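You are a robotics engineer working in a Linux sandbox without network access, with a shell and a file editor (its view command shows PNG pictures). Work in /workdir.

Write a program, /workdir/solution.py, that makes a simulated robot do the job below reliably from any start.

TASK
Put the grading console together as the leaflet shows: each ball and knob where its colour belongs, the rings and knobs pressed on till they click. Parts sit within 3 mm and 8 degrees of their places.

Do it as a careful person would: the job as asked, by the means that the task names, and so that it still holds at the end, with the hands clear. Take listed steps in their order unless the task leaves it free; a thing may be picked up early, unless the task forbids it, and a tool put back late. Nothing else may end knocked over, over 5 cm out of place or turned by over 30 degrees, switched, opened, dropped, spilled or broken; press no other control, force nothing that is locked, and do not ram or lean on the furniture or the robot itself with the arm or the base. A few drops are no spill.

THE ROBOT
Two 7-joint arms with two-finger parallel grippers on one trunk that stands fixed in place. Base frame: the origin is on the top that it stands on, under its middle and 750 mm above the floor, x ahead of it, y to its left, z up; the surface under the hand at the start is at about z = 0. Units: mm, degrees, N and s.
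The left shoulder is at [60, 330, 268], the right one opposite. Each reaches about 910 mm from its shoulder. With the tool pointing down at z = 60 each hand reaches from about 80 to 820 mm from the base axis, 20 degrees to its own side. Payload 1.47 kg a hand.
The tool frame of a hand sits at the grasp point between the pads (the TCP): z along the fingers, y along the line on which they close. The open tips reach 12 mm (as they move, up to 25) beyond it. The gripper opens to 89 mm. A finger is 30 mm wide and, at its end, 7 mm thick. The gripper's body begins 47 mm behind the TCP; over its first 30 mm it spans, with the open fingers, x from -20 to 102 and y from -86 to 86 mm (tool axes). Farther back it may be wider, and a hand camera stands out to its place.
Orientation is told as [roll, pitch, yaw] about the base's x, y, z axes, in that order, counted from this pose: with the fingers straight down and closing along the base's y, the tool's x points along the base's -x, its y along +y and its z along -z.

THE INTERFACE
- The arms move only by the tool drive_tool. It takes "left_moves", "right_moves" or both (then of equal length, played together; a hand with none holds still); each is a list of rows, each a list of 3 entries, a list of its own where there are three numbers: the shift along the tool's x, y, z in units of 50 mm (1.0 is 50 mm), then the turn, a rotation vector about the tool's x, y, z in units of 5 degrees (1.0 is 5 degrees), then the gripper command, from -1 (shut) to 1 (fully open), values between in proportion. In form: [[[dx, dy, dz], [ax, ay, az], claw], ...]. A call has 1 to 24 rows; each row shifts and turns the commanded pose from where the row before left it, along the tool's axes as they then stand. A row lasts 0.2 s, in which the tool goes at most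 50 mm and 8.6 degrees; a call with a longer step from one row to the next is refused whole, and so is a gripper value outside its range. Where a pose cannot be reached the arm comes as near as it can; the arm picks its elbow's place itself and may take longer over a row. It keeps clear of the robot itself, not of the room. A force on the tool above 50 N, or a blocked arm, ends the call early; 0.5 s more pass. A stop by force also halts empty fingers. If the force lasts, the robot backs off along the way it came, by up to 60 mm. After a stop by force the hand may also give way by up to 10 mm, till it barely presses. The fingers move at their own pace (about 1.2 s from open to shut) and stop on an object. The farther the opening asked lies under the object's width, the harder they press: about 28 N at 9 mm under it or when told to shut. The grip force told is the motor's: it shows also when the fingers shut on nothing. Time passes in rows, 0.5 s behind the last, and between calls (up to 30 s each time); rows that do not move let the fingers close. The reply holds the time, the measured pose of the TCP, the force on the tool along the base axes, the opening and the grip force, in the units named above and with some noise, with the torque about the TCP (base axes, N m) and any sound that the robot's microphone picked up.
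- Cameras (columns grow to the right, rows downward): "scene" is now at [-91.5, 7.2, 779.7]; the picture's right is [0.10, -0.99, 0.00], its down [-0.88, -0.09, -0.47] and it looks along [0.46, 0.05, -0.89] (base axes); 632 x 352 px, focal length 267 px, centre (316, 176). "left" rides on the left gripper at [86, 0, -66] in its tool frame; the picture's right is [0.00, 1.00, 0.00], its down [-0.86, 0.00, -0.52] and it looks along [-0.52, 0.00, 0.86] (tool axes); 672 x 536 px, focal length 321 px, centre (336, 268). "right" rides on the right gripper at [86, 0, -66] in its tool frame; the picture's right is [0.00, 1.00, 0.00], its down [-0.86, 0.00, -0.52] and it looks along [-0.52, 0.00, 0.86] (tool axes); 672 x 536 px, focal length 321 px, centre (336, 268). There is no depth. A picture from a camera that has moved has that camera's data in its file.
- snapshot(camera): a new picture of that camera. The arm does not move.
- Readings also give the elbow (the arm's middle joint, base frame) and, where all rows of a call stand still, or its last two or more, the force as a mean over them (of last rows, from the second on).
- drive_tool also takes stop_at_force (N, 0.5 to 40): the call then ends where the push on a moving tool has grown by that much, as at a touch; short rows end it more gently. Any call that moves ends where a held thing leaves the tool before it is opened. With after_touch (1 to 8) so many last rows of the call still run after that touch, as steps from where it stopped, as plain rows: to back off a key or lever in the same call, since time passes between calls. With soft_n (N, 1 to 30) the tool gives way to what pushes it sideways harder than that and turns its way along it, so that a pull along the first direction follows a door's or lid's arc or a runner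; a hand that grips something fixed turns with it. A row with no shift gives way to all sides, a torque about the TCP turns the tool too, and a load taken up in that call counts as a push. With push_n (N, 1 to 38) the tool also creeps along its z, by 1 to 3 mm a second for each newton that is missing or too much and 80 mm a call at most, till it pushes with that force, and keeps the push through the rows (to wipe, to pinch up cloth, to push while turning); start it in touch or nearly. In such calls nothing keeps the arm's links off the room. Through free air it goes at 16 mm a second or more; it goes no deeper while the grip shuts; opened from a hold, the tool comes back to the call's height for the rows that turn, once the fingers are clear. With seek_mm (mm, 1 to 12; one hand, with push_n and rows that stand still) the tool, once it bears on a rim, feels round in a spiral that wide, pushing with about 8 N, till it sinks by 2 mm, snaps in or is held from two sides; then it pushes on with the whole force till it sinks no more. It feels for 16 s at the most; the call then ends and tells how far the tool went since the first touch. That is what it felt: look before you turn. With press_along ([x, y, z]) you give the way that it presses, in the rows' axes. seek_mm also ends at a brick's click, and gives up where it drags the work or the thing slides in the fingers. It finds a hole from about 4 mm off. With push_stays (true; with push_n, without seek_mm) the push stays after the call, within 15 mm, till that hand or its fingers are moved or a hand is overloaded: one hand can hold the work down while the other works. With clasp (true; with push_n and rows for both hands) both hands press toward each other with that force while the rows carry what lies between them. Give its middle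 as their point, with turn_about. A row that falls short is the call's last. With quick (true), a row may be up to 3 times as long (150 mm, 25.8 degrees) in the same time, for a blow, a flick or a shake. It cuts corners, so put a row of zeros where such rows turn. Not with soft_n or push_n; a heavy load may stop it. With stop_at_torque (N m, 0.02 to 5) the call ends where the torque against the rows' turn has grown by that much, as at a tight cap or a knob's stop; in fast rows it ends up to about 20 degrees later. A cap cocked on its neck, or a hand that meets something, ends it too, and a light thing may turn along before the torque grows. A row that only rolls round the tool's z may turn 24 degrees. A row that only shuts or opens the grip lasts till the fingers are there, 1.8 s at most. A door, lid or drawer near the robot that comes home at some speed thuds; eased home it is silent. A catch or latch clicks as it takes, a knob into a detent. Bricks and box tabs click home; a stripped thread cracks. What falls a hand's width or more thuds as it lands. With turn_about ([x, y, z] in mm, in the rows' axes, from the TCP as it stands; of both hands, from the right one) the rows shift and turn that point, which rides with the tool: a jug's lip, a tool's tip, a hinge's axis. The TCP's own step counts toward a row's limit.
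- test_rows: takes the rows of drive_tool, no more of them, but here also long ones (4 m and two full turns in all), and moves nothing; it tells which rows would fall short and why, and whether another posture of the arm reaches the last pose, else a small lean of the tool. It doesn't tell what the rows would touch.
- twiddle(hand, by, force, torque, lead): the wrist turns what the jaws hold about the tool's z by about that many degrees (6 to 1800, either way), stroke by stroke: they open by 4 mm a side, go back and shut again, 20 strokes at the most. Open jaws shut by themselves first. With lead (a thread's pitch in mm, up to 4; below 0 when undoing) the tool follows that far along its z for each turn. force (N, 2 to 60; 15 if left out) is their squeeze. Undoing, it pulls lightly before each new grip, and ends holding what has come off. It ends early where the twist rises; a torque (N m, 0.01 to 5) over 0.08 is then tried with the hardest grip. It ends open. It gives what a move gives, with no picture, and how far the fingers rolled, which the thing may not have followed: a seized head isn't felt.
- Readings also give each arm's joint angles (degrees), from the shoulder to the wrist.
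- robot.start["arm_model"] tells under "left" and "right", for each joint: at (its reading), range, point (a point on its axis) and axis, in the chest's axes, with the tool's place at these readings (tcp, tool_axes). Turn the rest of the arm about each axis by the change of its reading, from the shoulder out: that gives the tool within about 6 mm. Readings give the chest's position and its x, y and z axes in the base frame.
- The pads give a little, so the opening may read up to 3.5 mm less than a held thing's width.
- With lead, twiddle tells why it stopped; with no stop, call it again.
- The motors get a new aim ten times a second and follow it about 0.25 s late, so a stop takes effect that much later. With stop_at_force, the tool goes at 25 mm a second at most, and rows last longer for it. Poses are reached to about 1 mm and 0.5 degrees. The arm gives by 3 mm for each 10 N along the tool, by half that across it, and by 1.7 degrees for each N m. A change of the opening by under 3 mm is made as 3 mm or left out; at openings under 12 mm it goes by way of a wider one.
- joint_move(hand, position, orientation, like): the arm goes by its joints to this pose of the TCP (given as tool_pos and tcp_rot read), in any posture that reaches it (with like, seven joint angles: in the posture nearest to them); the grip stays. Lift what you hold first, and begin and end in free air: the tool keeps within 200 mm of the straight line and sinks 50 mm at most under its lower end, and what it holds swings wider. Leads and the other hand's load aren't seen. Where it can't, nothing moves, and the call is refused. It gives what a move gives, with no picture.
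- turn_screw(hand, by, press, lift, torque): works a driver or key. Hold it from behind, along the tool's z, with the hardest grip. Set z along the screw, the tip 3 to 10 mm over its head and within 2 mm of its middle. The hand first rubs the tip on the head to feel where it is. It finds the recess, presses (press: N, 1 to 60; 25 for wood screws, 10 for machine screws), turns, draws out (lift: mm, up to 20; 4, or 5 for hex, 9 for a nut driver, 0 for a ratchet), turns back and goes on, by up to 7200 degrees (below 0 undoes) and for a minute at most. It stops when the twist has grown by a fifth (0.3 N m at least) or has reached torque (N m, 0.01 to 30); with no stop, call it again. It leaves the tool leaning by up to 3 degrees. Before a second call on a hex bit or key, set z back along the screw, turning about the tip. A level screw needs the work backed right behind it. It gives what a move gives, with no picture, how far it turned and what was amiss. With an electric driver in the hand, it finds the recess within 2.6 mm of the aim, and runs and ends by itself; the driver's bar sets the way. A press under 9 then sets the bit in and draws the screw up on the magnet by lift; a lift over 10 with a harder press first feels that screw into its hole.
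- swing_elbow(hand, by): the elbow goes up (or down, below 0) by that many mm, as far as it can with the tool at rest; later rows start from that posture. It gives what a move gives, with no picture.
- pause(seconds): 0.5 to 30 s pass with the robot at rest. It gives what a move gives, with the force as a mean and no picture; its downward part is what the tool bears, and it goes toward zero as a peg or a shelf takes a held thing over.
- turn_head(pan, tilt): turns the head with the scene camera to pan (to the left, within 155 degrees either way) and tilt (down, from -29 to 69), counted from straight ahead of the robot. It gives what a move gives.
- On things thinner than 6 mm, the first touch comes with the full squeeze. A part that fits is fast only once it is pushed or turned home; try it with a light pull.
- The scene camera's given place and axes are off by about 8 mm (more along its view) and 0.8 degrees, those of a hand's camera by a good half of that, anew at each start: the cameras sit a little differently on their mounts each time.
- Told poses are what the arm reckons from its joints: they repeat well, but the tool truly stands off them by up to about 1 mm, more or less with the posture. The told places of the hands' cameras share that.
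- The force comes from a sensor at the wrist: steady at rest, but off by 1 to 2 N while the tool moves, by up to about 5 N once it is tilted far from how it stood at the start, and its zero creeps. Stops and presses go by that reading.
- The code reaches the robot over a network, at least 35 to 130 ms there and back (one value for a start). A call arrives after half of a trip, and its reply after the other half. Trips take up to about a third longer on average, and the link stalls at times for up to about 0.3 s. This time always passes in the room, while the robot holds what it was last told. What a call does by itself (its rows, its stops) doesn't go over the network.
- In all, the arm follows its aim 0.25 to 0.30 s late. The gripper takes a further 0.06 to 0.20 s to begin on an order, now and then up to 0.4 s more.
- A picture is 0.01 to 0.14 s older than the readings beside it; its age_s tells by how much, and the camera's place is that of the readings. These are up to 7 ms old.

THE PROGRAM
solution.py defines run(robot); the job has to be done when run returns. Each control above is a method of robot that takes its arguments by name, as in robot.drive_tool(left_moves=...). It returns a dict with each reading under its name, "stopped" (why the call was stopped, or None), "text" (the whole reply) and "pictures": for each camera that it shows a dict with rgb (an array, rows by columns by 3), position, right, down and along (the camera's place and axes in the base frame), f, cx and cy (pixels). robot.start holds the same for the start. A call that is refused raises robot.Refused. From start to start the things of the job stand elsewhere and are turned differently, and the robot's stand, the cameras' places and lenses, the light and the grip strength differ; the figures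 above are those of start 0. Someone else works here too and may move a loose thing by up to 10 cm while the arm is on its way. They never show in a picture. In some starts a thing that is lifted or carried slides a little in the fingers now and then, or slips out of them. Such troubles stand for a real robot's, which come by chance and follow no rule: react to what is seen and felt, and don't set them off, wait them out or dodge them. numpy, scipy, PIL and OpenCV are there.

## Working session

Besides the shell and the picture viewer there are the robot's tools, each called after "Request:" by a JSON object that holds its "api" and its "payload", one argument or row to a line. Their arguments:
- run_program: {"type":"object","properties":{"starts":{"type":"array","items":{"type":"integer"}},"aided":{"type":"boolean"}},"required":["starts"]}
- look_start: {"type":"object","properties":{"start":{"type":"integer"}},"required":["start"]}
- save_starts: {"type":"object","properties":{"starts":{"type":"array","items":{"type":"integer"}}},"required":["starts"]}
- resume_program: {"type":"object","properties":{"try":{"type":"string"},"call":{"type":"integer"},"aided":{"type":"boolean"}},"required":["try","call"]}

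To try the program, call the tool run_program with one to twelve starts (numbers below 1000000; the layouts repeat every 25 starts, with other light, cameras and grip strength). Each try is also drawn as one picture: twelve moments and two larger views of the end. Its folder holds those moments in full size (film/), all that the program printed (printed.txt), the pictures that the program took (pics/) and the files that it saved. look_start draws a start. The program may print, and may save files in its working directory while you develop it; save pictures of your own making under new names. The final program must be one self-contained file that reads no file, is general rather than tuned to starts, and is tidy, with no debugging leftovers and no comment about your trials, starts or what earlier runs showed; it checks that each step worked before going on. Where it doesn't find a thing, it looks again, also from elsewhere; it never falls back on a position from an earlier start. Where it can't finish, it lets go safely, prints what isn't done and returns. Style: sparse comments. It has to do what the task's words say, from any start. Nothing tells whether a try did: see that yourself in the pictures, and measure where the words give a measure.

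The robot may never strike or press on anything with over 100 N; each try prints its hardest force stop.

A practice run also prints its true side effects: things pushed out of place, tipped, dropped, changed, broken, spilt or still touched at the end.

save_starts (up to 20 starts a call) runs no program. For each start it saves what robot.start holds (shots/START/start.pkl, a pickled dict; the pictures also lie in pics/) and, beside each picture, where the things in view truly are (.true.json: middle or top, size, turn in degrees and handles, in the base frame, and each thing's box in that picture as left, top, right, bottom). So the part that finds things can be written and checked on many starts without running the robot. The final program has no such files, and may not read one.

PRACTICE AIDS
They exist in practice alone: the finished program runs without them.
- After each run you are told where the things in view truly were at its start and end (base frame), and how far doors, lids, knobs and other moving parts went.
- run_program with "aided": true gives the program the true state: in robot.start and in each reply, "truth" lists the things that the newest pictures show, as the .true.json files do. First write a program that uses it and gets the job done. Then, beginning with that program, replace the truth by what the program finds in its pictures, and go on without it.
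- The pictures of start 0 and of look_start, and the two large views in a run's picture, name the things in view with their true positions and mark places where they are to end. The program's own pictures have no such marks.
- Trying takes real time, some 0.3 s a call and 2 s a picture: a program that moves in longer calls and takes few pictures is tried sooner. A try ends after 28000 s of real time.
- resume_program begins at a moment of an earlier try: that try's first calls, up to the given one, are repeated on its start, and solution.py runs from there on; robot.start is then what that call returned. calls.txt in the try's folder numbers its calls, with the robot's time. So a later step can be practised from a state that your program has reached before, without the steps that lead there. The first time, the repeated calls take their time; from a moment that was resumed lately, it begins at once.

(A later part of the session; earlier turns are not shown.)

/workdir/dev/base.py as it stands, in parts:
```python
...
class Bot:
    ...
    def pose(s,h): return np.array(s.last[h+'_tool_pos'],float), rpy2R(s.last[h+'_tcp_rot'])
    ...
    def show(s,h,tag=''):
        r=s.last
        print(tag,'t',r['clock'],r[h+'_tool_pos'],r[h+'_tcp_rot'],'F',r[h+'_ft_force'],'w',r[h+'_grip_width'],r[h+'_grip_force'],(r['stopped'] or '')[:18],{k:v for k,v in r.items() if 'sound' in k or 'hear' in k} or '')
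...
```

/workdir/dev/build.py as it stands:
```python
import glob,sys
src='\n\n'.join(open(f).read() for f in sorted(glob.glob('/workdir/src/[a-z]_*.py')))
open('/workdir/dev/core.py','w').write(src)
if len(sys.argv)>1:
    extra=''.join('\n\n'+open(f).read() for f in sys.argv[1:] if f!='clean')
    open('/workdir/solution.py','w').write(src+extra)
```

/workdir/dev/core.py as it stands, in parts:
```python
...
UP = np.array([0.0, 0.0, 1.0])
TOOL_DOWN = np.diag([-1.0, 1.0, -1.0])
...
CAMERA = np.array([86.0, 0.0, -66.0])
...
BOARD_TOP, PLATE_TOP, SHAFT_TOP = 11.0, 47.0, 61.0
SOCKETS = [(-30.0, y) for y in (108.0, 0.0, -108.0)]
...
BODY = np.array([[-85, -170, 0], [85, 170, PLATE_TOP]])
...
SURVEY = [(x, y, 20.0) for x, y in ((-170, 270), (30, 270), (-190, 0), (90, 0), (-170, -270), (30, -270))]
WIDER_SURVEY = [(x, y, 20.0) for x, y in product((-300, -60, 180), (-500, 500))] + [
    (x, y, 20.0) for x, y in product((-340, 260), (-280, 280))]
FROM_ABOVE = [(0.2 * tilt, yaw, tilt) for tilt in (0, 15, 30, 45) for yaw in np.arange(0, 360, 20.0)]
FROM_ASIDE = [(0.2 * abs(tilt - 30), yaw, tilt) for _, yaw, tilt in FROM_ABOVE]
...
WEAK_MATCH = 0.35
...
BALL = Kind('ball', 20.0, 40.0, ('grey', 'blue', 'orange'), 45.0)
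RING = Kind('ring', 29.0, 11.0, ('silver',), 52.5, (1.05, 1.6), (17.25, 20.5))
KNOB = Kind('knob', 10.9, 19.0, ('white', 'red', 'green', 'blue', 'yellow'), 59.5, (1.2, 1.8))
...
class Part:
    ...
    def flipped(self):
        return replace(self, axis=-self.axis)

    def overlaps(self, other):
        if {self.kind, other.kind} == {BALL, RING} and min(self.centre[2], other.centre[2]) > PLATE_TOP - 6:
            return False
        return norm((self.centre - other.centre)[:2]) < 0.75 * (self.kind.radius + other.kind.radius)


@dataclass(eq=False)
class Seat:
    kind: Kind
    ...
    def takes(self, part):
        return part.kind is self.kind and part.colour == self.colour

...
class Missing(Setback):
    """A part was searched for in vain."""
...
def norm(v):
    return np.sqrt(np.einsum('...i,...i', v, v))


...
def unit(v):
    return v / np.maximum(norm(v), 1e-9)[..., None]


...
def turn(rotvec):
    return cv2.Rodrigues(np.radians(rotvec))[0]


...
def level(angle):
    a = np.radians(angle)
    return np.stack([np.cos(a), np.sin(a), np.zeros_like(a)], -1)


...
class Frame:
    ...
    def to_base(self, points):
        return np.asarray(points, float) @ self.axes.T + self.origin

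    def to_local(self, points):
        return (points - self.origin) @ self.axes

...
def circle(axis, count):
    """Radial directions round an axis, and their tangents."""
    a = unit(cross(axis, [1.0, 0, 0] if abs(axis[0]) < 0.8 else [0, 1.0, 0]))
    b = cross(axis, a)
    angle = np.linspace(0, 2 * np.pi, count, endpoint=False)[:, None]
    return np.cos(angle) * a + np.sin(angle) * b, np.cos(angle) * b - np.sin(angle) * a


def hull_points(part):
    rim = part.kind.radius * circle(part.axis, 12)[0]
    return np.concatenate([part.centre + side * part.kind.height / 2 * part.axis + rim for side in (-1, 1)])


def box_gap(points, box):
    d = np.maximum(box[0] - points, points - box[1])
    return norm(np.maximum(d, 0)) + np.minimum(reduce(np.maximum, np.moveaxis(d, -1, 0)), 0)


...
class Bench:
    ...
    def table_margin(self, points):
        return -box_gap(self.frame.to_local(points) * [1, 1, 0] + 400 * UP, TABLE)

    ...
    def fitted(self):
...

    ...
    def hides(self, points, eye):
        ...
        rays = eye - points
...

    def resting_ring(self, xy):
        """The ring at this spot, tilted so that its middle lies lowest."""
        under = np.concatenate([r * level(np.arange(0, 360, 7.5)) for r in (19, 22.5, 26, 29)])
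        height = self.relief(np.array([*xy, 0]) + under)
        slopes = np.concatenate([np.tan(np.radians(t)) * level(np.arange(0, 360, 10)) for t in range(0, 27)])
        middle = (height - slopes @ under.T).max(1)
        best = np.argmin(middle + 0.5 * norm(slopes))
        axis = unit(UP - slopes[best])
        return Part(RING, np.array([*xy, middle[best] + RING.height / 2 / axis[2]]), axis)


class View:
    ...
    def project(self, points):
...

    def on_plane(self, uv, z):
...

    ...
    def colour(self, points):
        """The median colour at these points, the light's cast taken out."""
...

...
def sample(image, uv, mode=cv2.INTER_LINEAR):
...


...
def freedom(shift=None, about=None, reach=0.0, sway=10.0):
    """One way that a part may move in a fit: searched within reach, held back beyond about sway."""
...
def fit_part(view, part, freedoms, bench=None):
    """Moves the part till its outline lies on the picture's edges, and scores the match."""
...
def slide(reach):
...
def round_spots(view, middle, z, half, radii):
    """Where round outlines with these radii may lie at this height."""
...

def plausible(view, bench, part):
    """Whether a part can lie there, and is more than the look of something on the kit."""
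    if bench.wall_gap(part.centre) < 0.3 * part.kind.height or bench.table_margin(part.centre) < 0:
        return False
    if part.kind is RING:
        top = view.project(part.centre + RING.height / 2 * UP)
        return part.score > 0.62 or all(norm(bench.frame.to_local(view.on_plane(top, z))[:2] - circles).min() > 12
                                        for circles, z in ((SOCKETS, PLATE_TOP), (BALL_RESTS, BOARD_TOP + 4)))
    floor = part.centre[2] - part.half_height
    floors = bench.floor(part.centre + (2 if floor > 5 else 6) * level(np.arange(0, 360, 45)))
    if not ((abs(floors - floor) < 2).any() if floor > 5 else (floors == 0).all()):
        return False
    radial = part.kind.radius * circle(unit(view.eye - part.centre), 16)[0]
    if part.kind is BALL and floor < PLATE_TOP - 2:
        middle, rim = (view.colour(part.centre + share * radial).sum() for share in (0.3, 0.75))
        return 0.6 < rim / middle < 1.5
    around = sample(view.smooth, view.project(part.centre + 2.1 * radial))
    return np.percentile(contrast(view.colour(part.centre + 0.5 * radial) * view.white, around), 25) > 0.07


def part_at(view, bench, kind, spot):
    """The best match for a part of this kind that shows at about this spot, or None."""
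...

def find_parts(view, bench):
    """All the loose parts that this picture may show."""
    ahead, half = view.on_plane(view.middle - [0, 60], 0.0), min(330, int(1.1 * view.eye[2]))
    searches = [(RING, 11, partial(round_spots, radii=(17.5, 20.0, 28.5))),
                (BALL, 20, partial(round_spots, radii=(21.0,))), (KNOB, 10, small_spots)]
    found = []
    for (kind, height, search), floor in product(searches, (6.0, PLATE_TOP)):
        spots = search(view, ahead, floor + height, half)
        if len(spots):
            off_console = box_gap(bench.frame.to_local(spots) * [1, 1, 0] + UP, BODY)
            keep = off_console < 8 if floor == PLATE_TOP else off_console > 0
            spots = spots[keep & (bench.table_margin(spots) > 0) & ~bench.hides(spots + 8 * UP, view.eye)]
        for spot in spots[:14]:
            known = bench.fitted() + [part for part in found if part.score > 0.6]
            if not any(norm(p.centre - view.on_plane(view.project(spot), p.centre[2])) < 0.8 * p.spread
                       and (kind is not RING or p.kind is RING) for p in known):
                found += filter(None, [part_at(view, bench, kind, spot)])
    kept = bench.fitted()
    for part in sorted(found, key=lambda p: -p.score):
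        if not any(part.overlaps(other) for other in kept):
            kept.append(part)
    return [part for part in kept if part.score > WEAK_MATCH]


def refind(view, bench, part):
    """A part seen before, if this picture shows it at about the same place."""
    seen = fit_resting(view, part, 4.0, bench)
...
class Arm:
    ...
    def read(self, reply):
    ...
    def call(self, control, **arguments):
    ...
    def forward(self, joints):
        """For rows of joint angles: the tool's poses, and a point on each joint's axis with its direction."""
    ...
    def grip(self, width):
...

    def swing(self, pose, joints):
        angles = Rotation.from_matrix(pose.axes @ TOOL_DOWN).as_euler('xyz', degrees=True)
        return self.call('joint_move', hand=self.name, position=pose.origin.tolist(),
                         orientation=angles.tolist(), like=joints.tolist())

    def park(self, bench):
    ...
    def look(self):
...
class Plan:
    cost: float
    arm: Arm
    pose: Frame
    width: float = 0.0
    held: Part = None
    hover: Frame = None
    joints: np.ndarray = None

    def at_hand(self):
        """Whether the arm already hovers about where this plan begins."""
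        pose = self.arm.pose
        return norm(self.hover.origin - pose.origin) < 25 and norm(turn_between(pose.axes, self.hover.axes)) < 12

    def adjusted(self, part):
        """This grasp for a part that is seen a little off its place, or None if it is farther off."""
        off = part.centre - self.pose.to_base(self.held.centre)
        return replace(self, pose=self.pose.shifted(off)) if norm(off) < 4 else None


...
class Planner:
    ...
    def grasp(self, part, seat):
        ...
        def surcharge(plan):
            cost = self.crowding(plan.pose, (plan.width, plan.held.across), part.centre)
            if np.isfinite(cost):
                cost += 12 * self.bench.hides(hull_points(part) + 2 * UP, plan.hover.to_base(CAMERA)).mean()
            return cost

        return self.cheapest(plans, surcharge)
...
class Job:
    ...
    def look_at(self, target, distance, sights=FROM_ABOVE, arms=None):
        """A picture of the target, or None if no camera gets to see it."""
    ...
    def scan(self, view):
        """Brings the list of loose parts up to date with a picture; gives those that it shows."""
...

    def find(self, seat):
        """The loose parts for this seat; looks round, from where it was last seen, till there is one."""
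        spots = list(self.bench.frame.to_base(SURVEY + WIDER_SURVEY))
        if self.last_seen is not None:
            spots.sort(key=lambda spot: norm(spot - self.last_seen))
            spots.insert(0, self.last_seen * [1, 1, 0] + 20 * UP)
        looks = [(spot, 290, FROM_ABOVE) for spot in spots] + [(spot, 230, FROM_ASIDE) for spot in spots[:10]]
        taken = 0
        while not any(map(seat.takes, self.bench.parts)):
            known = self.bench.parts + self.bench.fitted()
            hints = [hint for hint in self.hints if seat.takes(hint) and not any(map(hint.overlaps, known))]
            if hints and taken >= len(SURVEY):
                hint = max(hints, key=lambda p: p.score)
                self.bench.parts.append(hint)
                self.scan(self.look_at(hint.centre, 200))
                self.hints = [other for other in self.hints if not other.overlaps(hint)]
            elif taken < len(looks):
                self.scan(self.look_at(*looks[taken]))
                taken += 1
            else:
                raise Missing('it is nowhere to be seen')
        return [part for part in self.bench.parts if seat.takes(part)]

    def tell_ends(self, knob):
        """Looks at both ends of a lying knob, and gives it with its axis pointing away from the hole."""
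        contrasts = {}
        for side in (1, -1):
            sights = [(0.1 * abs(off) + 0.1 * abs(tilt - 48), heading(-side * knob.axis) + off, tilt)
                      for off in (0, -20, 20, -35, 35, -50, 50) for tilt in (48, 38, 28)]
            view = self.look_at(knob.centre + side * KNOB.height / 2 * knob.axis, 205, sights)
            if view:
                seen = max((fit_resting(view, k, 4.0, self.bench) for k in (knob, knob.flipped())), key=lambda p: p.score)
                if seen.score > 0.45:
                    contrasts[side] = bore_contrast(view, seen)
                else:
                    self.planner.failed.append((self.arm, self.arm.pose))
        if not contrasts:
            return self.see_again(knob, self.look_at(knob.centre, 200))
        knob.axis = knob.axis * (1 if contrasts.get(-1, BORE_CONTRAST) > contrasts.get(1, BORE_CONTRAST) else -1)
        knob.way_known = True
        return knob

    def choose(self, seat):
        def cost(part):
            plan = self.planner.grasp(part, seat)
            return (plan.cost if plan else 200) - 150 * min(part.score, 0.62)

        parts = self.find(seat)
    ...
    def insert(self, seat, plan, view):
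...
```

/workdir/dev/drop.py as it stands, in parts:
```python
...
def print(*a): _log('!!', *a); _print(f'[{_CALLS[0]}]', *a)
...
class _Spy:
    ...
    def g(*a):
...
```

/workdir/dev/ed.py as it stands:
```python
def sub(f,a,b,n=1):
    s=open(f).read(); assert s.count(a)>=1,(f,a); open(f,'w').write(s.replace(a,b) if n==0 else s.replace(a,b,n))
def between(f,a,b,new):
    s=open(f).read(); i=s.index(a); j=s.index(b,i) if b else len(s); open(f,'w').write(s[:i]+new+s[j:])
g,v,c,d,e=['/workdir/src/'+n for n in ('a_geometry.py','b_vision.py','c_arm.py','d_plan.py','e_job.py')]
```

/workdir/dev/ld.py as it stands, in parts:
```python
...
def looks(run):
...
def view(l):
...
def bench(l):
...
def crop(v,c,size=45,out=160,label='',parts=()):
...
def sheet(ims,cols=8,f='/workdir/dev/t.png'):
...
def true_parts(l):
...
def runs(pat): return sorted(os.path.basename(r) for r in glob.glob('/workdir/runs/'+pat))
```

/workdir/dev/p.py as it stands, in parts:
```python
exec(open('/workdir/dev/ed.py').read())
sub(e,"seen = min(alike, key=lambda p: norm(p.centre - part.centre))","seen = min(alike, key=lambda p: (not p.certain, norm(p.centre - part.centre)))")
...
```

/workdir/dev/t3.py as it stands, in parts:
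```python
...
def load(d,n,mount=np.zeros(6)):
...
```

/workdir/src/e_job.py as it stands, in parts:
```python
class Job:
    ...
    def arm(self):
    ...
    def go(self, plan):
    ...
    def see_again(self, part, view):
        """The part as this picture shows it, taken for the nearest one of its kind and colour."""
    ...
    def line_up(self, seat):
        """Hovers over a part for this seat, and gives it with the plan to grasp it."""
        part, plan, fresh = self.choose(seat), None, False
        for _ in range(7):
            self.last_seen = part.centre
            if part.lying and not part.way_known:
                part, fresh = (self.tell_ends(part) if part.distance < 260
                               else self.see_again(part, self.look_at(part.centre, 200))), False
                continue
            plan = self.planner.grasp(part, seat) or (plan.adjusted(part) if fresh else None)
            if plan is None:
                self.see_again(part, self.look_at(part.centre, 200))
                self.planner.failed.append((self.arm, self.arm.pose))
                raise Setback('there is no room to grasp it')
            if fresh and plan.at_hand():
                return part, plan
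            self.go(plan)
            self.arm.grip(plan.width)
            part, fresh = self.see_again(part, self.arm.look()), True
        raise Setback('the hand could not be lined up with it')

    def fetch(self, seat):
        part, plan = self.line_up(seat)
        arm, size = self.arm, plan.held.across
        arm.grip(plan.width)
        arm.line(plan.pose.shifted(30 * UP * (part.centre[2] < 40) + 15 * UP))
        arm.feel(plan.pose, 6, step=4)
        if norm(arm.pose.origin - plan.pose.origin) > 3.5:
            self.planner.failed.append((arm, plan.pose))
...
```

View /workdir/dev/t.png

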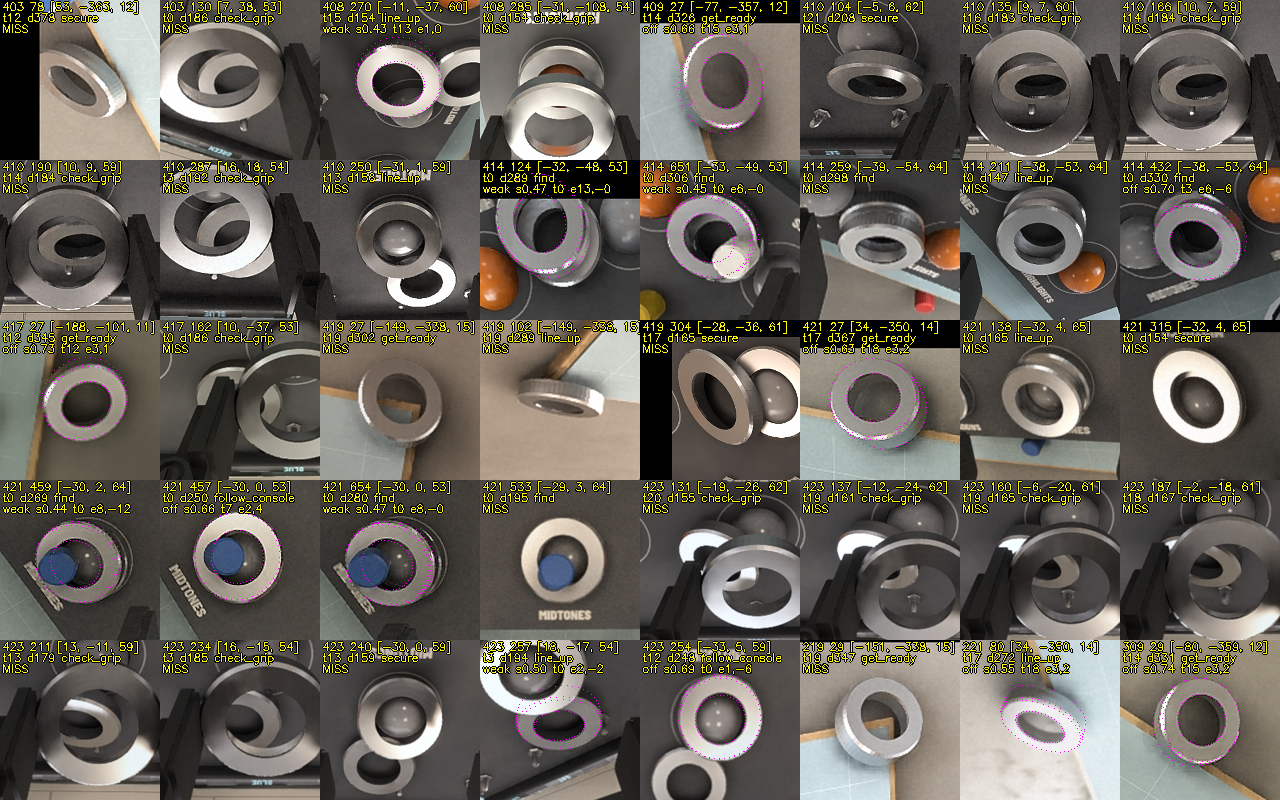

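```bash
cd /workdir; cat > dev/t1.py <<'EOF'
exec(open('/workdir/dev/ld.py').read())
from multiprocessing import Pool
import collections
S=pickle.load(open('/workdir/dev/rings.pkl','rb'))
G=collections.defaultdict(list)
for s in S:
    l,c,t,loc,d,vis=s
    if l['held']: continue
    G[l['run'],tuple(np.round(loc/4)),t//3].append(s)
S=[s for g in G.values() for s in g[::max(1,len(g)//4)][:4]]
def perched(view,bench,spot):
    top=view.on_plane(view.project(spot),spot[2]+(9 if spot[2]>40 else 2))
    fr=slide(7.0)+[freedom(shift=unit(view.eye-top),sway=6)]+[freedom(about=level(a),reach=7,sway=12) for a in (0.0,90.0)]
    axes=[UP]+[turn(16*level(a))@UP for a in np.arange(0,360,60.)]
    best=max((fit_part(view,Part(RING,top-a*RING.height/2,a),fr,bench) for a in axes),key=lambda p:p.score)
    fr=slide(2.0)+[freedom(shift=unit(view.eye-top),reach=5,sway=6)]+[freedom(about=level(a),sway=12) for a in (0.0,90.0)]
    return max((fit_part(view,p,fr,bench) for p in (best,best.flipped())),key=lambda p:p.score)
def one(s):
    l,c,t,loc,d,vis=s; v=view(l); b=bench(l)
    ahead, half = v.on_plane(v.middle - [0, 60], 0.0), min(330, int(1.1 * v.eye[2]))
    z=58 if c[2]>45 else 17
    spots=round_spots(v,ahead,z,half,(17.5,20.,28.5))
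    e=norm(spots-v.on_plane(v.project(c+5*UP),z)) if len(spots) else np.array([99])
    i=int(np.argmin(e>12)) 
    t0=time.process_time(); F=[]
    if e[i]>12: k='nospot'; txt=k
    else:
        f=perched(v,b,spots[i]); F=[f]; tilt=np.degrees(np.arccos(f.axis[2])); e=f.centre-c
        k='weak' if not f.certain else 'off' if norm(e)>3.5 else 'tilt' if abs(tilt-t)>6 else 'ok'; txt=f"{k} #{i} s{f.score:.2f} t{tilt:.0f} e{norm(e[:2]):.0f},{e[2]:.0f}"
    t0=time.process_time()-t0
    return k,('con' if c[2]>45 else 'low')+('-tilt' if min(t,180-t)>4 else '-high' if c[2]>60 else ''),crop(v,c,110,160,f"{l['run'][-3:]} {l['call']} {loc.round().astype(int).tolist()}\nt{t} d{d:.0f} {l['why']}\n{txt}",F[:1]),t0,(F and F[0].certain and (d,F[0].centre[2]-c[2],F[0].score))
with Pool(2) as P: R=P.map(one,S,2)
print(sorted(collections.Counter((r[1],r[0]) for r in R).items()), 'time %.2f %.2f'%(np.mean([r[3] for r in R]),max(r[3] for r in R)))
E=np.array([r[4] for r in R if r[4]])
for lo,hi in((0,220),(220,300),(300,400)):
    m=(E[:,0]>lo)&(E[:,0]<hi); print(lo,m.sum(),np.percentile(E[m,1],[0,10,50,90,100]).round(1),np.percentile(E[m,2],[0,10,50,90,100]).round(2))
ims=[r[2] for r in R if r[1] in('con-tilt','con-high')]
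if ims: sheet(ims[::-(-len(ims)//48)],8)
EOF
time python3 dev/t1.py
```

```text
[(('con', 'off'), 14), (('con', 'ok'), 28), (('con', 'weak'), 5), (('con-high', 'off'), 9), (('con-high', 'ok'), 10), (('con-high', 'tilt'), 1), (('con-tilt', 'off'), 4), (('con-tilt', 'ok'), 14), (('con-tilt', 'weak'), 1), (('low-tilt', 'nospot'), 4), (('low-tilt', 'off'), 25), (('low-tilt', 'ok'), 72)] time 0.25 0.81
0 77 [-5.1 -1.9 -0.9  0.4 10.2] [0.54 0.62 0.72 0.77 0.82]
220 44 [-8.7 -5.8 -2.5  0.2  7.1] [0.48 0.62 0.75 0.82 0.89]
300 56 [-8.8 -6.5 -2.6 -0.9  6.1] [0.58 0.63 0.72 0.8  0.86]
real	0m47.604s
user	1m25.540s
sys	0m6.980s
```

View /workdir/dev/t.png

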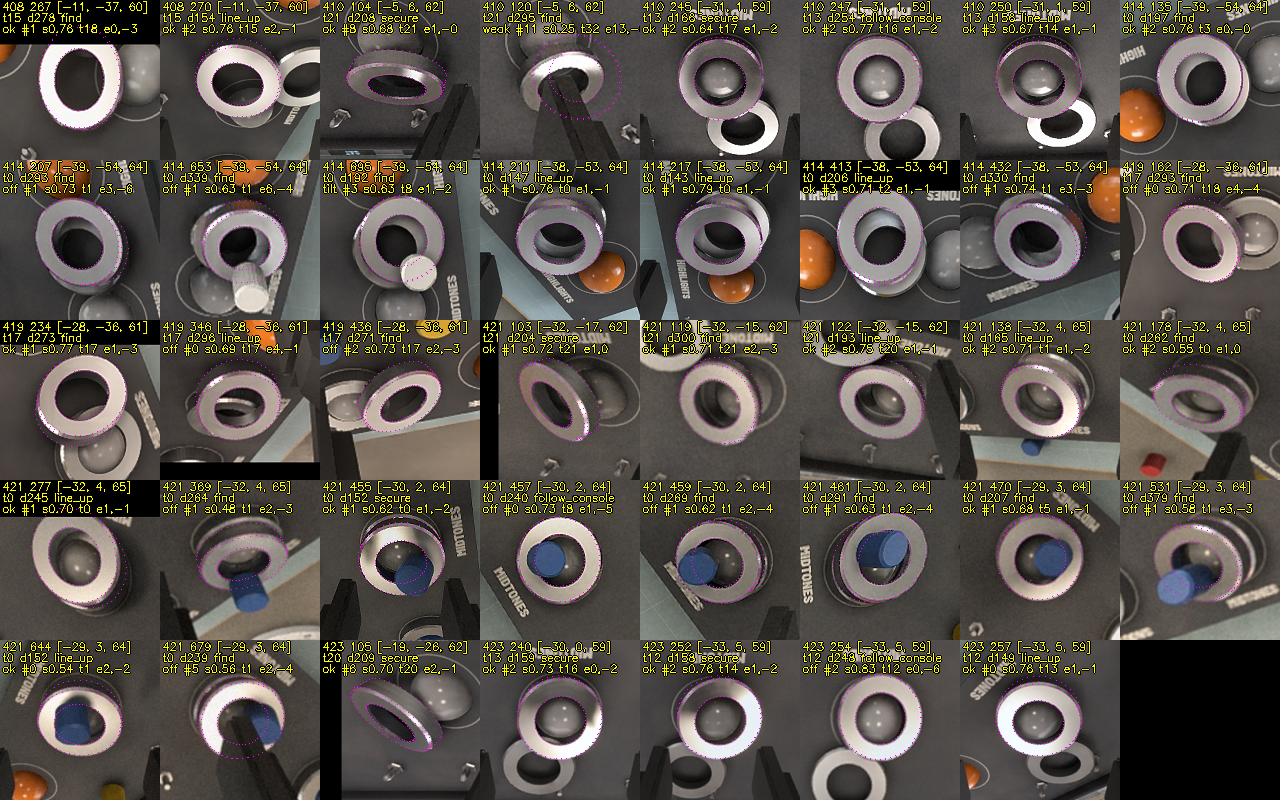

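```bash
cd /workdir; cat > dev/p1.py <<'EOF'
exec(open('/workdir/dev/ed.py').read())
sub(g,'''        if {self.kind, other.kind} == {BALL, RING} and min(self.centre[2], other.centre[2]) > PLATE_TOP - 6:
            return False
''','''        if {self.kind, other.kind} == {BALL, RING} and min(self.centre[2], other.centre[2]) > PLATE_TOP - 6:
            return False
        lower, upper = sorted((self, other), key=lambda p: p.centre[2])
        if lower.kind is RING and upper.score > 0.58 and upper.centre[2] > lower.centre[2] + 5 and (
                lower.distance == np.inf or norm((upper.centre - lower.centre)[:2]) > 20):
            return False
''')
sub(g,'for r in (19, 22.5, 26, 29)]','for r in (20.5, 23, 26, 29)]')
sub(v,'''def plausible(view, bench, part):''','''def perched_ring(view, bench, top):
    """A ring that leans or lies on other parts, with its upper face near this point, or None."""
    def best_of(rings, reach, tilt, depth):
        freedoms = slide(reach) + [freedom(shift=toward, reach=depth, sway=6)]
        freedoms += [freedom(about=level(a), reach=tilt, sway=12) for a in (0.0, 90.0)]
        return max((fit_part(view, ring, freedoms, bench) for ring in rings), key=lambda p: p.score)

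    toward = unit(view.eye - top)
    axes = [UP] + [turn(16 * level(a)) @ UP for a in np.arange(0, 360, 60.0)]
    ring = best_of([Part(RING, top - axis * RING.height / 2, axis) for axis in axes], 7, 7, 0)
    ring = best_of([ring, ring.flipped()], 2, 0, 5)
    rim = hull_points(ring)
    sunk = (bench.floor(rim) - rim[:, 2]).max()
    if ring.score < 0.55 or not -16 < sunk < 0.025 * ring.distance or not plausible(view, bench, ring):
        return None
    return replace(ring, centre=ring.centre + toward * max(0.007 * ring.distance, sunk / toward[2]), colour='silver')


def plausible(view, bench, part):''')
between(v,'def find_parts','    kept = bench.fitted()','''def find_parts(view, bench):
    """All the loose parts that this picture may show."""
    def explained(spot, kind, parts):
        return any(norm(p.centre - view.on_plane(view.project(spot), p.centre[2])) < 0.8 * p.spread
                   and (kind is not RING or p.kind is RING) for p in parts)

    ahead, half = view.on_plane(view.middle - [0, 60], 0.0), min(330, int(1.1 * view.eye[2]))
    searches = [(RING, 11, partial(round_spots, radii=(17.5, 20.0, 28.5))),
                (BALL, 20, partial(round_spots, radii=(21.0,))), (KNOB, 10, small_spots)]
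    wanted, found = {seat.kind for seat in bench.seats if not seat.filled}, []
    for (kind, height, search), floor in product(searches, (6.0, PLATE_TOP)):
        spots = search(view, ahead, floor + height, half) if kind in wanted else []
        if len(spots):
            off_console = box_gap(bench.frame.to_local(spots) * [1, 1, 0] + UP, BODY)
            keep = off_console < 8 if floor == PLATE_TOP else off_console > 0
            spots = spots[keep & (bench.table_margin(spots) > 0) & ~bench.hides(spots + 8 * UP, view.eye)]
        for rank, spot in enumerate(spots[:14]):
            if explained(spot, kind, [part for part in found if part.score > 0.6]):
                continue
            part = None if explained(spot, kind, bench.fitted()) else part_at(view, bench, kind, spot)
            score = part.score if part else 0
            if kind is RING and rank < 4 and (score < 0.62 or floor == PLATE_TOP):
                perched = perched_ring(view, bench, view.on_plane(view.project(spot), floor + 19))
                part = perched if perched and perched.score > score + 0.08 else part
            found += filter(None, [part])
''')
EOF
python3 dev/p1.py; python3 dev/build.py; time python3 dev/ringev.py miss,weak,off,tilt nohold
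```

```text
[(('con', 'miss'), 2), (('con', 'off'), 7), (('con', 'ok'), 48), (('con', 'weak'), 1), (('con-tilt', 'miss'), 1), (('con-tilt', 'ok'), 17), (('low-tilt', 'miss'), 4), (('low-tilt', 'off'), 6), (('low-tilt', 'ok'), 81)] time 3.05 5.37
real	4m22.926s
user	8m31.791s
sys	0m7.509s
```

View /workdir/dev/t.png

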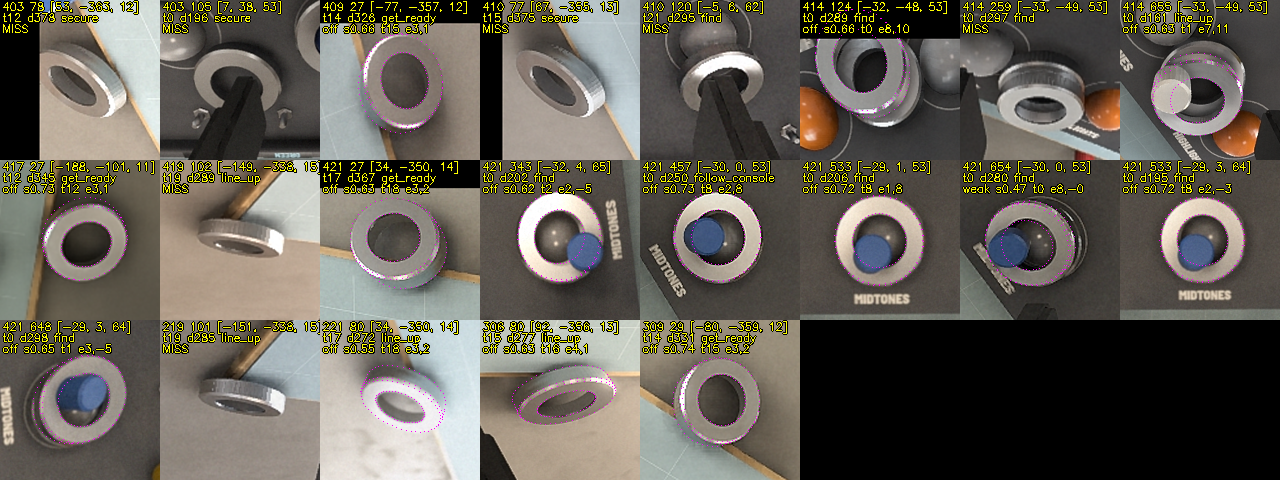

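```bash
cd /workdir; cat > dev/p1.py <<'EOF'
exec(open('/workdir/dev/ed.py').read())
between(g,'        lower, upper = sorted((self','\n\n@dataclass(eq=False)\nclass Seat','''        lower, upper = sorted((self, other), key=lambda p: p.centre[2])
        apart, above = norm((upper.centre - lower.centre)[:2]), upper.centre[2] - lower.centre[2]
        leaning = lower.kind is RING and upper.score > 0.58 and apart > 20 and above > 5
        return apart < 0.75 * (self.kind.radius + other.kind.radius) and not leaning
''')
between(v,'    kept = bench.fitted()\n','\n\ndef refind','''    kept = []
    for part in sorted(found, key=lambda p: -p.score):
        beside = [other for other in bench.fitted() if part.centre[2] < other.centre[2] + 7.5]
        if part.score > WEAK_MATCH and not any(map(part.overlaps, kept + beside)):
            kept.append(part)
    return kept
''')
EOF
python3 dev/p1.py; python3 dev/build.py; time python3 dev/ev.py '012_*' 2; python3 dev/rep.py FP,off,tilt
```

```text
('ball', 'far') {'ok': 3} err 1.8
('ball', 'mid') {'ok': 35, 'miss': 1} err 0.8
('ball', 'near') {'ok': 26} err 0.8
('knob', 'far') {'ok': 24, 'pose': 2, 'off': 1} err 1.6
('knob', 'mid') {'off': 1, 'ok': 82, 'miss': 4} err 1.1
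('knob', 'near') {'ok': 66} err 1.0
('knob', 'red') {'FP': 1} 
('knob-lying', 'far') {'ok': 2} err 0.8
('knob-lying', 'mid') {'ok': 16} err 1.3
('knob-lying', 'near') {'ok': 14} err 1.0
('ring', 'far') {'ok': 12} err 1.4
('ring', 'mid') {'ok': 40, 'miss': 1, 'off': 1} err 1.6
('ring', 'near') {'ok': 23} err 1.3
130 looks; time 2.19 max 5.08 {'off': 3, 'miss': 6, 'pose': 2, 'FP': 1}
('ball', '') 43 [0.49 0.53 0.65 0.77 0.92]
('ball', 'grey') 21 [0.53 0.55 0.59 0.67 0.74]
('knob', '') 128 [0.46 0.61 0.69 0.75 0.81]
('knob', 'white') 44 [0.54 0.56 0.63 0.69 0.76]
('knob-lying', '') 26 [0.53 0.55 0.64 0.7  0.78]
('knob-lying', 'white') 6 [0.55 0.6  0.76 0.77 0.79]
('ring', '') 75 [0.51 0.58 0.65 0.71 0.76]
FP [0.62 0.62 0.62 0.62]
real	2m28.060s
user	4m46.171s
sys	0m5.938s
```

```bash
cd /workdir; cat > dev/t2.py <<'EOF'
exec(open('/workdir/dev/ld.py').read())
from multiprocessing import Pool
L=[l for r in runs('012_*')+runs('013_*') for l in looks(r) if l['mount'].any() and not l['held'] and l['why'] in('secure','find','inspect','calibrate_hand') and (sum(l['filled'][3:6]) or l['why']!='find')]
import random; random.seed(1); L=random.sample(L,110)
def one(l):
    v=view(l); b=bench(l); b.seats.append(Seat(RING,'silver',(0,0))); b.seats=[s for s in b.seats if s.filled or s.kind is RING]
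    T=[p for p in true_parts(l) if p.kind is RING and not any(f.kind is RING and norm(f.centre-p.centre)<3 for f in b.fitted())]
    return [crop(v,f.centre,110,160,f"{l['run'][-3:]} {l['call']} {l['why']}\ns{f.score:.2f} z{f.centre[2]:.0f} d{f.distance:.0f}",[f]) for f in find_parts(v,b) if f.certain and not any(norm(f.centre-p.centre)<12 for p in T)]
with Pool(2) as P: R=sum(P.map(one,L,2),[])
print(len(R))
if R: sheet(R[:32],8)
EOF
time python3 dev/t2.py
```

```text
3
real	1m41.880s
user	3m16.300s
sys	0m2.522s
```

View /workdir/dev/t.png

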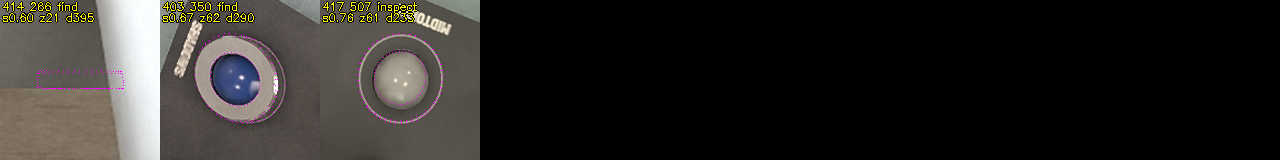

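```bash
cd /workdir; cat > dev/p1.py <<'EOF'
exec(open('/workdir/dev/ed.py').read())
between(v,'    rim = hull_points(ring)\n    sunk','\n\ndef plausible','''    rim, radial = hull_points(ring), circle(ring.axis, 24)[0]
    sunk = (bench.floor(rim) - rim[:, 2]).max()
    face, around = (view.colour(ring.centre + RING.height / 2 * ring.axis + r * radial).sum() for r in (24, 36))
    if (ring.score > 0.55 and -16 < sunk < 0.025 * ring.distance and abs(ring.axis @ toward) > 0.4
            and not 0.85 < face / around < 1.2 and plausible(view, bench, ring)):
        ring.centre = ring.centre + toward * max(0.007 * ring.distance, sunk / toward[2])
        return replace(ring, colour='silver')
    return None
''')
sub(v,"part.centre[2] < other.centre[2] + 7.5]","part.centre[2] < other.centre[2] + 3 + part.distance / 40]")
between(e,'    def find(self, seat):','    def tell_ends','''    def places_to_look(self):
        """Looks (target, distance, sights) over the whole table, beginning where the part was last seen."""
        frame = self.bench.frame
        spots = [(spot, 290) for spot in frame.to_base(SURVEY)]
        spots += [(frame.to_base([*socket, PLATE_TOP + 15]), 190) for socket in SOCKETS]
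        spots += [(spot, 290) for spot in frame.to_base(WIDER_SURVEY)]
        if self.last_seen is not None:
            spots.sort(key=lambda spot: norm(spot[0] - self.last_seen))
            spots.insert(0, (np.r_[self.last_seen[:2], self.bench.floor(self.last_seen) + 20], 260))
        return [(*spot, FROM_ABOVE) for spot in spots] + [(spot, 230, FROM_ASIDE) for spot, _ in spots[:12]]

    def find(self, seat):
        """The loose parts for this seat; looks round till all of its sort are accounted for."""
        wanted = sum(seat.takes(other) and not other.filled for other in self.bench.seats)
        looks, taken = self.places_to_look(), 0
        while len(parts := list(filter(seat.takes, self.bench.parts))) < wanted:
            known = self.bench.parts + self.bench.fitted()
            hints = [hint for hint in self.hints if seat.takes(hint) and not any(map(hint.overlaps, known))]
            if hints and taken >= len(SURVEY):
                hint = max(hints, key=lambda p: p.score)
                self.bench.parts.append(hint)
                self.scan(self.look_at(hint.centre, 200))
                self.hints = [other for other in self.hints if not other.overlaps(hint)]
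            elif taken < len(looks):
                self.scan(self.look_at(*looks[taken]))
                taken += 1
            elif parts:
                break
            else:
                raise Missing('it is nowhere to be seen')
        return parts

''')
sub(e,'''        def cost(part):
            plan = self.planner.grasp(part, seat)
            return (plan.cost if plan else 200) - 150 * min(part.score, 0.62)
''','''        """The part that is easiest to take; one that lies on the console goes first."""
        def cost(part):
            plan = self.planner.grasp(part, seat)
            return (plan.cost - 5 * max(0, part.centre[2] - 20) if plan else 200) - 150 * min(part.score, 0.62)
''')
sub(c,'''    def swing(self, pose, joints):
        angles = Rotation.from_matrix(pose.axes @ TOOL_DOWN).as_euler('xyz', degrees=True)
        return self.call('joint_move', hand=self.name, position=pose.origin.tolist(),
                         orientation=angles.tolist(), like=joints.tolist())
''','''    def swing(self, pose, joints, splits=2):
        """Goes by the joints, in halves if the whole way is refused; tells whether it was stopped."""
        angles = Rotation.from_matrix(pose.axes @ TOOL_DOWN).as_euler('xyz', degrees=True)
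        try:
            return self.call('joint_move', hand=self.name, position=pose.origin.tolist(),
                             orientation=angles.tolist(), like=joints.tolist())
        except Refusal:
            if not splits or abs(joints - self.joints).max() < 30:
                raise
        halfway = (self.joints + joints) / 2
        tool = self.forward(halfway[None])[0]
        return (self.swing(Frame(tool.origin[0], tool.axes[0]), halfway, splits - 1)
                or self.swing(pose, joints, splits - 1))
''')
EOF
python3 dev/p1.py; python3 dev/build.py; time python3 dev/t2.py; python3 dev/t1.py >/dev/null 2>&1 & 
grep -n "green knob" runs/013_start403/log.txt | head -40 | cut -c1-120
```

```text
1
24:    find_parts orange ball [312.9, 409.0, 31.0] [0.0, 0.0, 1.0] s0.86 | green knob [506.3, 378.3, 20.5] [0.0, 0.0, 1.
61:    find_parts green knob [506.3, 377.9, 20.5] [0.0, 0.0, 1.0] s0.79 | red knob [242.9, 142.6, 20.5] [0.0, 0.0, 1.0] 
109:    find_parts green knob [506.9, 378.9, 20.5] [0.0, 0.0, 1.0] s0.78 | orange ball [312.9, 409.7, 31.0] [0.0, 0.0, 1
257:    find_parts green knob [505.7, 378.8, 20.5] [0.0, 0.0, 1.0] s0.77 2.0s
261:    find_parts green knob [506.3, 378.4, 20.5] [0.0, 0.0, 1.0] s0.79 2.4s
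342:    find_parts green knob [519.7, 368.7, 21.9] [-0.82, 0.57, 0.0] s0.41 3.4s
350:    find_parts green knob [506.2, 378.7, 20.5] [0.0, 0.0, 1.0] s0.81 | red knob [335.9, 472.6, 10.9] [-0.42, -0.91, 
354:    find_parts red knob [336.3, 473.1, 10.9] [-0.41, -0.91, 0.0] s0.78 | green knob [505.1, 380.2, 21.9] [-0.9, 0.43
367:    find_parts red knob [335.8, 472.5, 10.9] [-0.41, -0.91, 0.0] s0.72 | green knob [503.8, 379.0, 21.9] [-1.0, -0.0
377:    find_parts red knob [246.2, 504.0, 10.9] [-0.87, 0.49, 0.0] s0.77 | green knob [504.0, 378.9, 21.9] [-1.0, -0.01
390:    find_parts green knob [505.7, 379.1, 20.5] [0.0, 0.0, 1.0] s0.75 | red knob [245.8, 503.9, 10.9] [-0.87, 0.49, 0
436:==== green knob at y = 64 on the console
437:  PLAN line_up left cost 3.0 [505.7, 379.1, 40.2] [-6.0, 5.0, 0.0, 131.0, 0.0, 45.0, -156.0] 37.8 green knob [0.0, 0
441:    find_parts green knob [507.1, 378.6, 20.5] [0.0, 0.0, 1.0] s0.77 1.0s
450:!! green knob at y = 64 on the console: it slipped out of the fingers
454:    find_parts green knob [459.2, 240.5, 21.9] [1.0, 0.01, 0.0] s0.60 | grey ball [435.6, 341.1, 31.0] [0.0, 0.0, 1.
458:    find_parts green knob [460.0, 241.4, 21.9] [1.0, 0.01, 0.0] s0.54 1.5s
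467:  PLAN line_up left cost 48.2 [473.0, 241.6, 38.6] [12.0, 0.0, 0.0, 136.0, 0.0, 44.0, -167.0] 37.8 green knob [13.0,
472:!! green knob at y = 64 on the console: it is not where it was
476:    find_parts green knob [459.8, 241.5, 21.9] [1.0, 0.0, 0.0] s0.57 | grey ball [271.1, 346.6, 31.0] [0.0, 0.0, 1.0
480:    find_parts green knob [459.8, 241.3, 21.9] [1.0, 0.0, 0.0] s0.51 1.4s
489:  PLAN line_up right cost 55.9 [472.8, 241.3, 38.6] [54.0, 59.0, 0.0, 45.0, -0.0, 76.0, -126.0] 37.8 green knob [13.
496:!! green knob at y = 64 on the console: it is not where it was
502:    find_parts green knob [459.6, 241.5, 21.9] [1.0, 0.01, 0.0] s0.64 2.2s
506:    find_parts green knob [459.6, 241.3, 21.9] [-1.0, 0.0, 0.0] s0.58 | white knob [287.8, 259.8, 21.9] [-0.01, 1.0,
515:  PLAN line_up left cost 73.5 [472.6, 241.2, 38.6] [12.0, 0.0, 0.0, 136.0, 0.0, 44.0, -168.0] 37.8 green knob [13.0,
519:!! green knob at y = 64 on the console: it is not where it was
523:    find_parts green knob [459.7, 241.2, 21.9] [1.0, 0.01, 0.0] s0.55 2.2s
527:    find_parts green knob [459.9, 242.0, 21.9] [1.0, 0.01, 0.0] s0.54 1.6s
539:  PLAN line_up right cost 81.3 [472.9, 242.0, 38.6] [54.0, 59.0, 0.0, 45.0, -0.0, 76.0, -126.0] 37.8 green knob [13.
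544:    find_parts green knob [461.8, 240.5, 21.9] [-0.11, -0.99, 0.0] s0.37 1.5s
545:!! green knob at y = 64 on the console: it is not where it was
551:    find_parts green knob [459.7, 241.4, 21.9] [-1.0, -0.01, 0.0] s0.61 3.1s
555:    find_parts green knob [459.6, 241.2, 21.9] [1.0, 0.0, 0.0] s0.57 | white knob [280.2, 259.9, 21.9] [0.0, -1.0, 0
560:  PLAN line_up left cost 99.7 [472.6, 241.2, 38.6] [12.0, 0.0, 0.0, 136.0, 0.0, 44.0, -168.0] 37.8 green knob [13.0,
567:!! green knob at y = 64 on the console: it is not where it was
571:    find_parts green knob [459.5, 241.8, 21.9] [1.0, 0.01, 0.0] s0.57 2.7s
575:    find_parts green knob [460.0, 241.4, 21.9] [1.0, 0.0, 0.0] s0.51 1.7s
587:  PLAN line_up right cost 107.7 [473.0, 241.5, 38.6] [54.0, 59.0, 0.0, 45.0, -0.0, 76.0, -126.0] 37.8 green knob [13
592:    find_parts green knob [461.3, 240.5, 21.9] [-0.14, -0.99, 0.0] s0.37 1.4s
real	1m48.807s
user	3m29.448s
sys	0m2.639s
```

```bash
cd /workdir; cat > dev/p1.py <<'EOF'
exec(open('/workdir/dev/ed.py').read())
sub(d,'''            if np.isfinite(cost):
                cost += 12 * self.bench.hides(hull_points(part) + 2 * UP, plan.hover.to_base(CAMERA)).mean()
            return cost
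''','''            if np.isfinite(cost):
                plan.hidden = self.bench.hides(hull_points(part) + 2 * UP, plan.hover.to_base(CAMERA)).mean()
            return cost + 12 * plan.hidden
''')
sub(d,'''    joints: np.ndarray = None
''','''    joints: np.ndarray = None
    hidden: float = 0.0
''')
sub(e,'''            if fresh and plan.at_hand():
                return part, plan
            self.go(plan)
            self.arm.grip(plan.width)
            part, fresh = self.see_again(part, self.arm.look()), True
''','''            if fresh and plan.at_hand():
                return part, plan
            if plan.hidden > 0.3:
                # From over the part the camera would not see it, so it looks from elsewhere first.
                part = self.see_again(part, self.look_at(part.centre, 180, arms=[plan.arm]))
                plan, fresh = plan.adjusted(part), False
                if plan:
                    self.go(plan)
                    return part, plan
                continue
            self.go(plan)
            self.arm.grip(plan.width)
            part, fresh = self.see_again(part, self.arm.look()), True
''')
EOF
python3 dev/p1.py; python3 dev/build.py; grep -h "PLAN line_up" runs/012*/log.txt | wc -l; sed -n '/def line_up/,/def fetch/p' src/e_job.py; cat dev/mock.py | head -120
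```

```text
153
    def line_up(self, seat):
        """Hovers over a part for this seat, and gives it with the plan to grasp it."""
        part, plan, fresh = self.choose(seat), None, False
        for _ in range(7):
            self.last_seen = part.centre
            if part.lying and not part.way_known:
                part, fresh = (self.tell_ends(part) if part.distance < 260
                               else self.see_again(part, self.look_at(part.centre, 200))), False
                continue
            plan = self.planner.grasp(part, seat) or (plan.adjusted(part) if fresh else None)
            if plan is None:
                self.see_again(part, self.look_at(part.centre, 200))
                self.planner.failed.append((self.arm, self.arm.pose))
                raise Setback('there is no room to grasp it')
            if fresh and plan.at_hand():
                return part, plan
            if plan.hidden > 0.3:
                # From over the part the camera would not see it, so it looks from elsewhere first.
                part = self.see_again(part, self.look_at(part.centre, 180, arms=[plan.arm]))
                plan, fresh = plan.adjusted(part), False
                if plan:
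                    self.go(plan)
                    return part, plan
                continue
            self.go(plan)
            self.arm.grip(plan.width)
            part, fresh = self.see_again(part, self.arm.look()), True
        raise Setback('the hand could not be lined up with it')

    def fetch(self, seat):
import os; os.environ['OMP_NUM_THREADS']=os.environ['OPENBLAS_NUM_THREADS']='1'
import sys,pickle,time,json; sys.path.insert(0,'dev')
import core; from core import *
def truth(s):
    th={}
    for c in ['scene','left','right']:
        for t in json.load(open(f'shots/{s}/pics/000_{c}.true.json'))['things']: th[(t['name'],tuple(t['centre']))]=t
    th=list(th.values()); b=[t for t in th if 'body' in t['name']][0]
    bench=Bench([(60,330,268),(60,-330,268)]); bench.frame=Frame.flat(*b['centre'][:2],b['yaw']+90); parts=[]
    if s==16: th.append(dict(name='blue encoder knob',centre=[85,5,10],tilt=0,yaw=0))
    for t in th:
        n=t['name']; c=np.array(t['centre'],float)
        if 'ring' in n: p=bench.resting_ring(c[:2]); p.colour='silver'
        elif 'trackball' in n: p=Part(BALL,c,colour=n.split()[0])
        elif 'knob' in n:
            p=Part(KNOB,c,colour=n.split()[0])
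            if t['tilt']>60: p.axis=level(t['yaw']+90.)
            else: p.centre[2]-=.5
        else: continue
        if os.environ.get('FLIP') and p.kind is RING and p.axis[2]>.999: p.axis=-p.axis
        if os.environ.get('NOISE'): p.centre+=np.random.randn(3)*[1.5,1.5,0]-[0,0,1.0*(p.kind is RING)]
        p.score=.8; p.distance=200; parts.append(p)
    return bench.frame,parts
class Mock:
    class Refused(Exception): pass
    def __init__(s,n):
        s.start=pickle.load(open(f'shots/{n}/start.pkl','rb')); s.st={k:v for k,v in s.start.items() if k.startswith(('left_','right_'))}; s.st['stopped']=None
        s.frame,s.parts=truth(n); s.arms={h:Arm(s,h) for h in('left','right')}; s.held=None; s.log=[]; s.t=0
    def set(s,h,pose,q):
        s.st[h+'_tool_pos']=pose.origin; s.st[h+'_tcp_rot']=Rotation.from_matrix(pose.axes@TOOL_DOWN).as_euler('xyz',degrees=True); s.st[h+'_joint angles']=q; s.arms[h].read(s.st)
    def joint_move(s,hand,position,orientation,like):
        s.t+=1+abs(np.array(like)-s.arms[hand].joints).max()/50; s.log.append('j')
        s.set(hand,Frame(np.array(position),tool_axes(*orientation[::-1])),np.array(like)); return dict(s.st)
    def turn_head(s,**k): pass
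    def pause(s,**k): return dict(s.st)
    def drive_tool(s,left_moves=None,right_moves=None,stop_at_force=None,**k):
        h='left' if left_moves else 'right'; a=s.arms[h]; p=a.pose; rows=left_moves or right_moves; s.t+=.5+.2*len(rows)
        for d,r,g in rows:
            assert norm(np.array(d))<=1 and norm(np.array(r))*5<=8.6 and -1<=g<=1
            p=Frame(p.to_base(np.array(d)*50),p.axes@turn(np.array(r)*5))
        q,ok=a.inverse(Frame.stack([p]),[a.joints[2]]); q=q[0]
        if not ok[0]: print('   unreachable line',h,np.round(p.origin),round(p.yaw)); q=a.joints
        s.set(h,p,q); w=(g+1)/2*89
        if s.held and w>s.held.across:
            part=p.part_to_base(s.held); s.held=None
            if norm(s.frame.to_local(part.centre)[:2]-np.array(SOCKETS+SHAFTS)).min()>3:
                z=JOB.bench.floor(part.centre)
                if part.axis[2]>(.2 if part.kind is RING else .7): part.axis=UP.copy(); part.centre[2]=z+part.kind.height/2
                else: part.axis=unit(part.axis*[1,1,0]); part.centre[2]=z+11
                s.parts.append(part)
        elif not s.held:
            for part in s.parts:
                if norm(part.centre-p.to_base([0,0,20]))<18 and w<2*part.kind.radius: s.held=p.part_to_local(part); s.parts.remove(part); break
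        s.st[h+'_grip_width']=2*s.held.across/2 if s.held else w
        return dict(s.st,**({'heard':'snap'} if (stop_at_force or 0)>20 else {}))
    def snapshot(s,camera):
        s.log.append('p')
        if camera=='scene': return s.start
        p=s.arms[camera].pose; A=p.axes@np.array([[0,1,0],[-.856,0,-.517],[-.517,0,.856]]).T
        return {'pictures':{camera:dict(rgb=np.zeros((536,672,3),np.uint8),position=p.to_base(CAMERA),right=A[:,0],down=A[:,1],along=A[:,2],f=321,cx=336,cy=268)}}
for n in map(int,sys.argv[1:]):
    m=Mock(n); t0=time.time()
    core.console_guesses=lambda v:[m.frame]; core.fit_console=lambda v,b,r:(m.frame,1); core.calibrate=lambda s,b:(np.ones(6)*1e-3,m.frame); core.light_cast=lambda *a:np.ones(3)
    core.find_parts=lambda v,b:[replace(p,distance=norm(p.centre-v.eye),way_known=False) for p in m.parts if v.sees(hull_points(p)).mean()>.6 and norm(p.centre-v.eye)<480 and not b.hides(p.centre[None]+5*UP,v.eye)[0]]
    core.fit_held=lambda v,t,h:h; core.fit_seated=lambda v,p:p; core.is_seated=lambda *a:True; core.fit_resting=lambda v,p,r,b:replace(p,score=.8*any(norm(q.centre-p.centre)<3 for q in m.parts))
    core.refind=lambda v,b,p:(replace(p,distance=norm(p.centre-v.eye)) if p.way_known and any(norm(q.centre-p.centre)<3 for q in m.parts) else None); core.bore_contrast=lambda v,p:.4*((v.eye-p.centre)@p.axis<0)
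    JOB=Job(m); out=[]
    def fetch(self,seat,f=Job.fetch):
        f(self,seat); h=self.arm.held; c=self._c
        out.append(f"{seat.colour[:3]}{seat.kind.name[0]}:{self.arm.name[0]}{c.cost:.0f}"+(f"[x{h.centre[0]:.0f} z{h.centre[2]:.0f} s{np.degrees(np.arctan2(h.axis[0],-h.axis[2])):.0f} w{c.width:.0f} j{c.joints[2]:.0f}]" if c.cost>10.5 else ''))
    def line_up(self,seat,f=Job.line_up): r=f(self,seat); self._c=r[1]; return r
    def set_down(self,seat,f=Job.set_down):
        plan=self.planner.set_down(self.arm.held,seat)
        if plan: out.append(f"(down {plan.cost:.0f} {np.round(m.frame.to_local(plan.pose.origin)).astype(int).tolist()} l{np.degrees(np.arcsin(plan.pose.axes[2,0])):.0f})")
        f(self,seat)
    JOB.fetch=fetch.__get__(JOB); JOB.line_up=line_up.__get__(JOB); JOB.set_down=set_down.__get__(JOB)
    JOB.assemble()
    print(n,f"done {sum(s.done for s in JOB.bench.seats)} jm {m.log.count('j')} pics {m.log.count('p')} T {m.t:.0f} cpu {time.time()-t0:.0f}",' '.join(out),flush=True)
```

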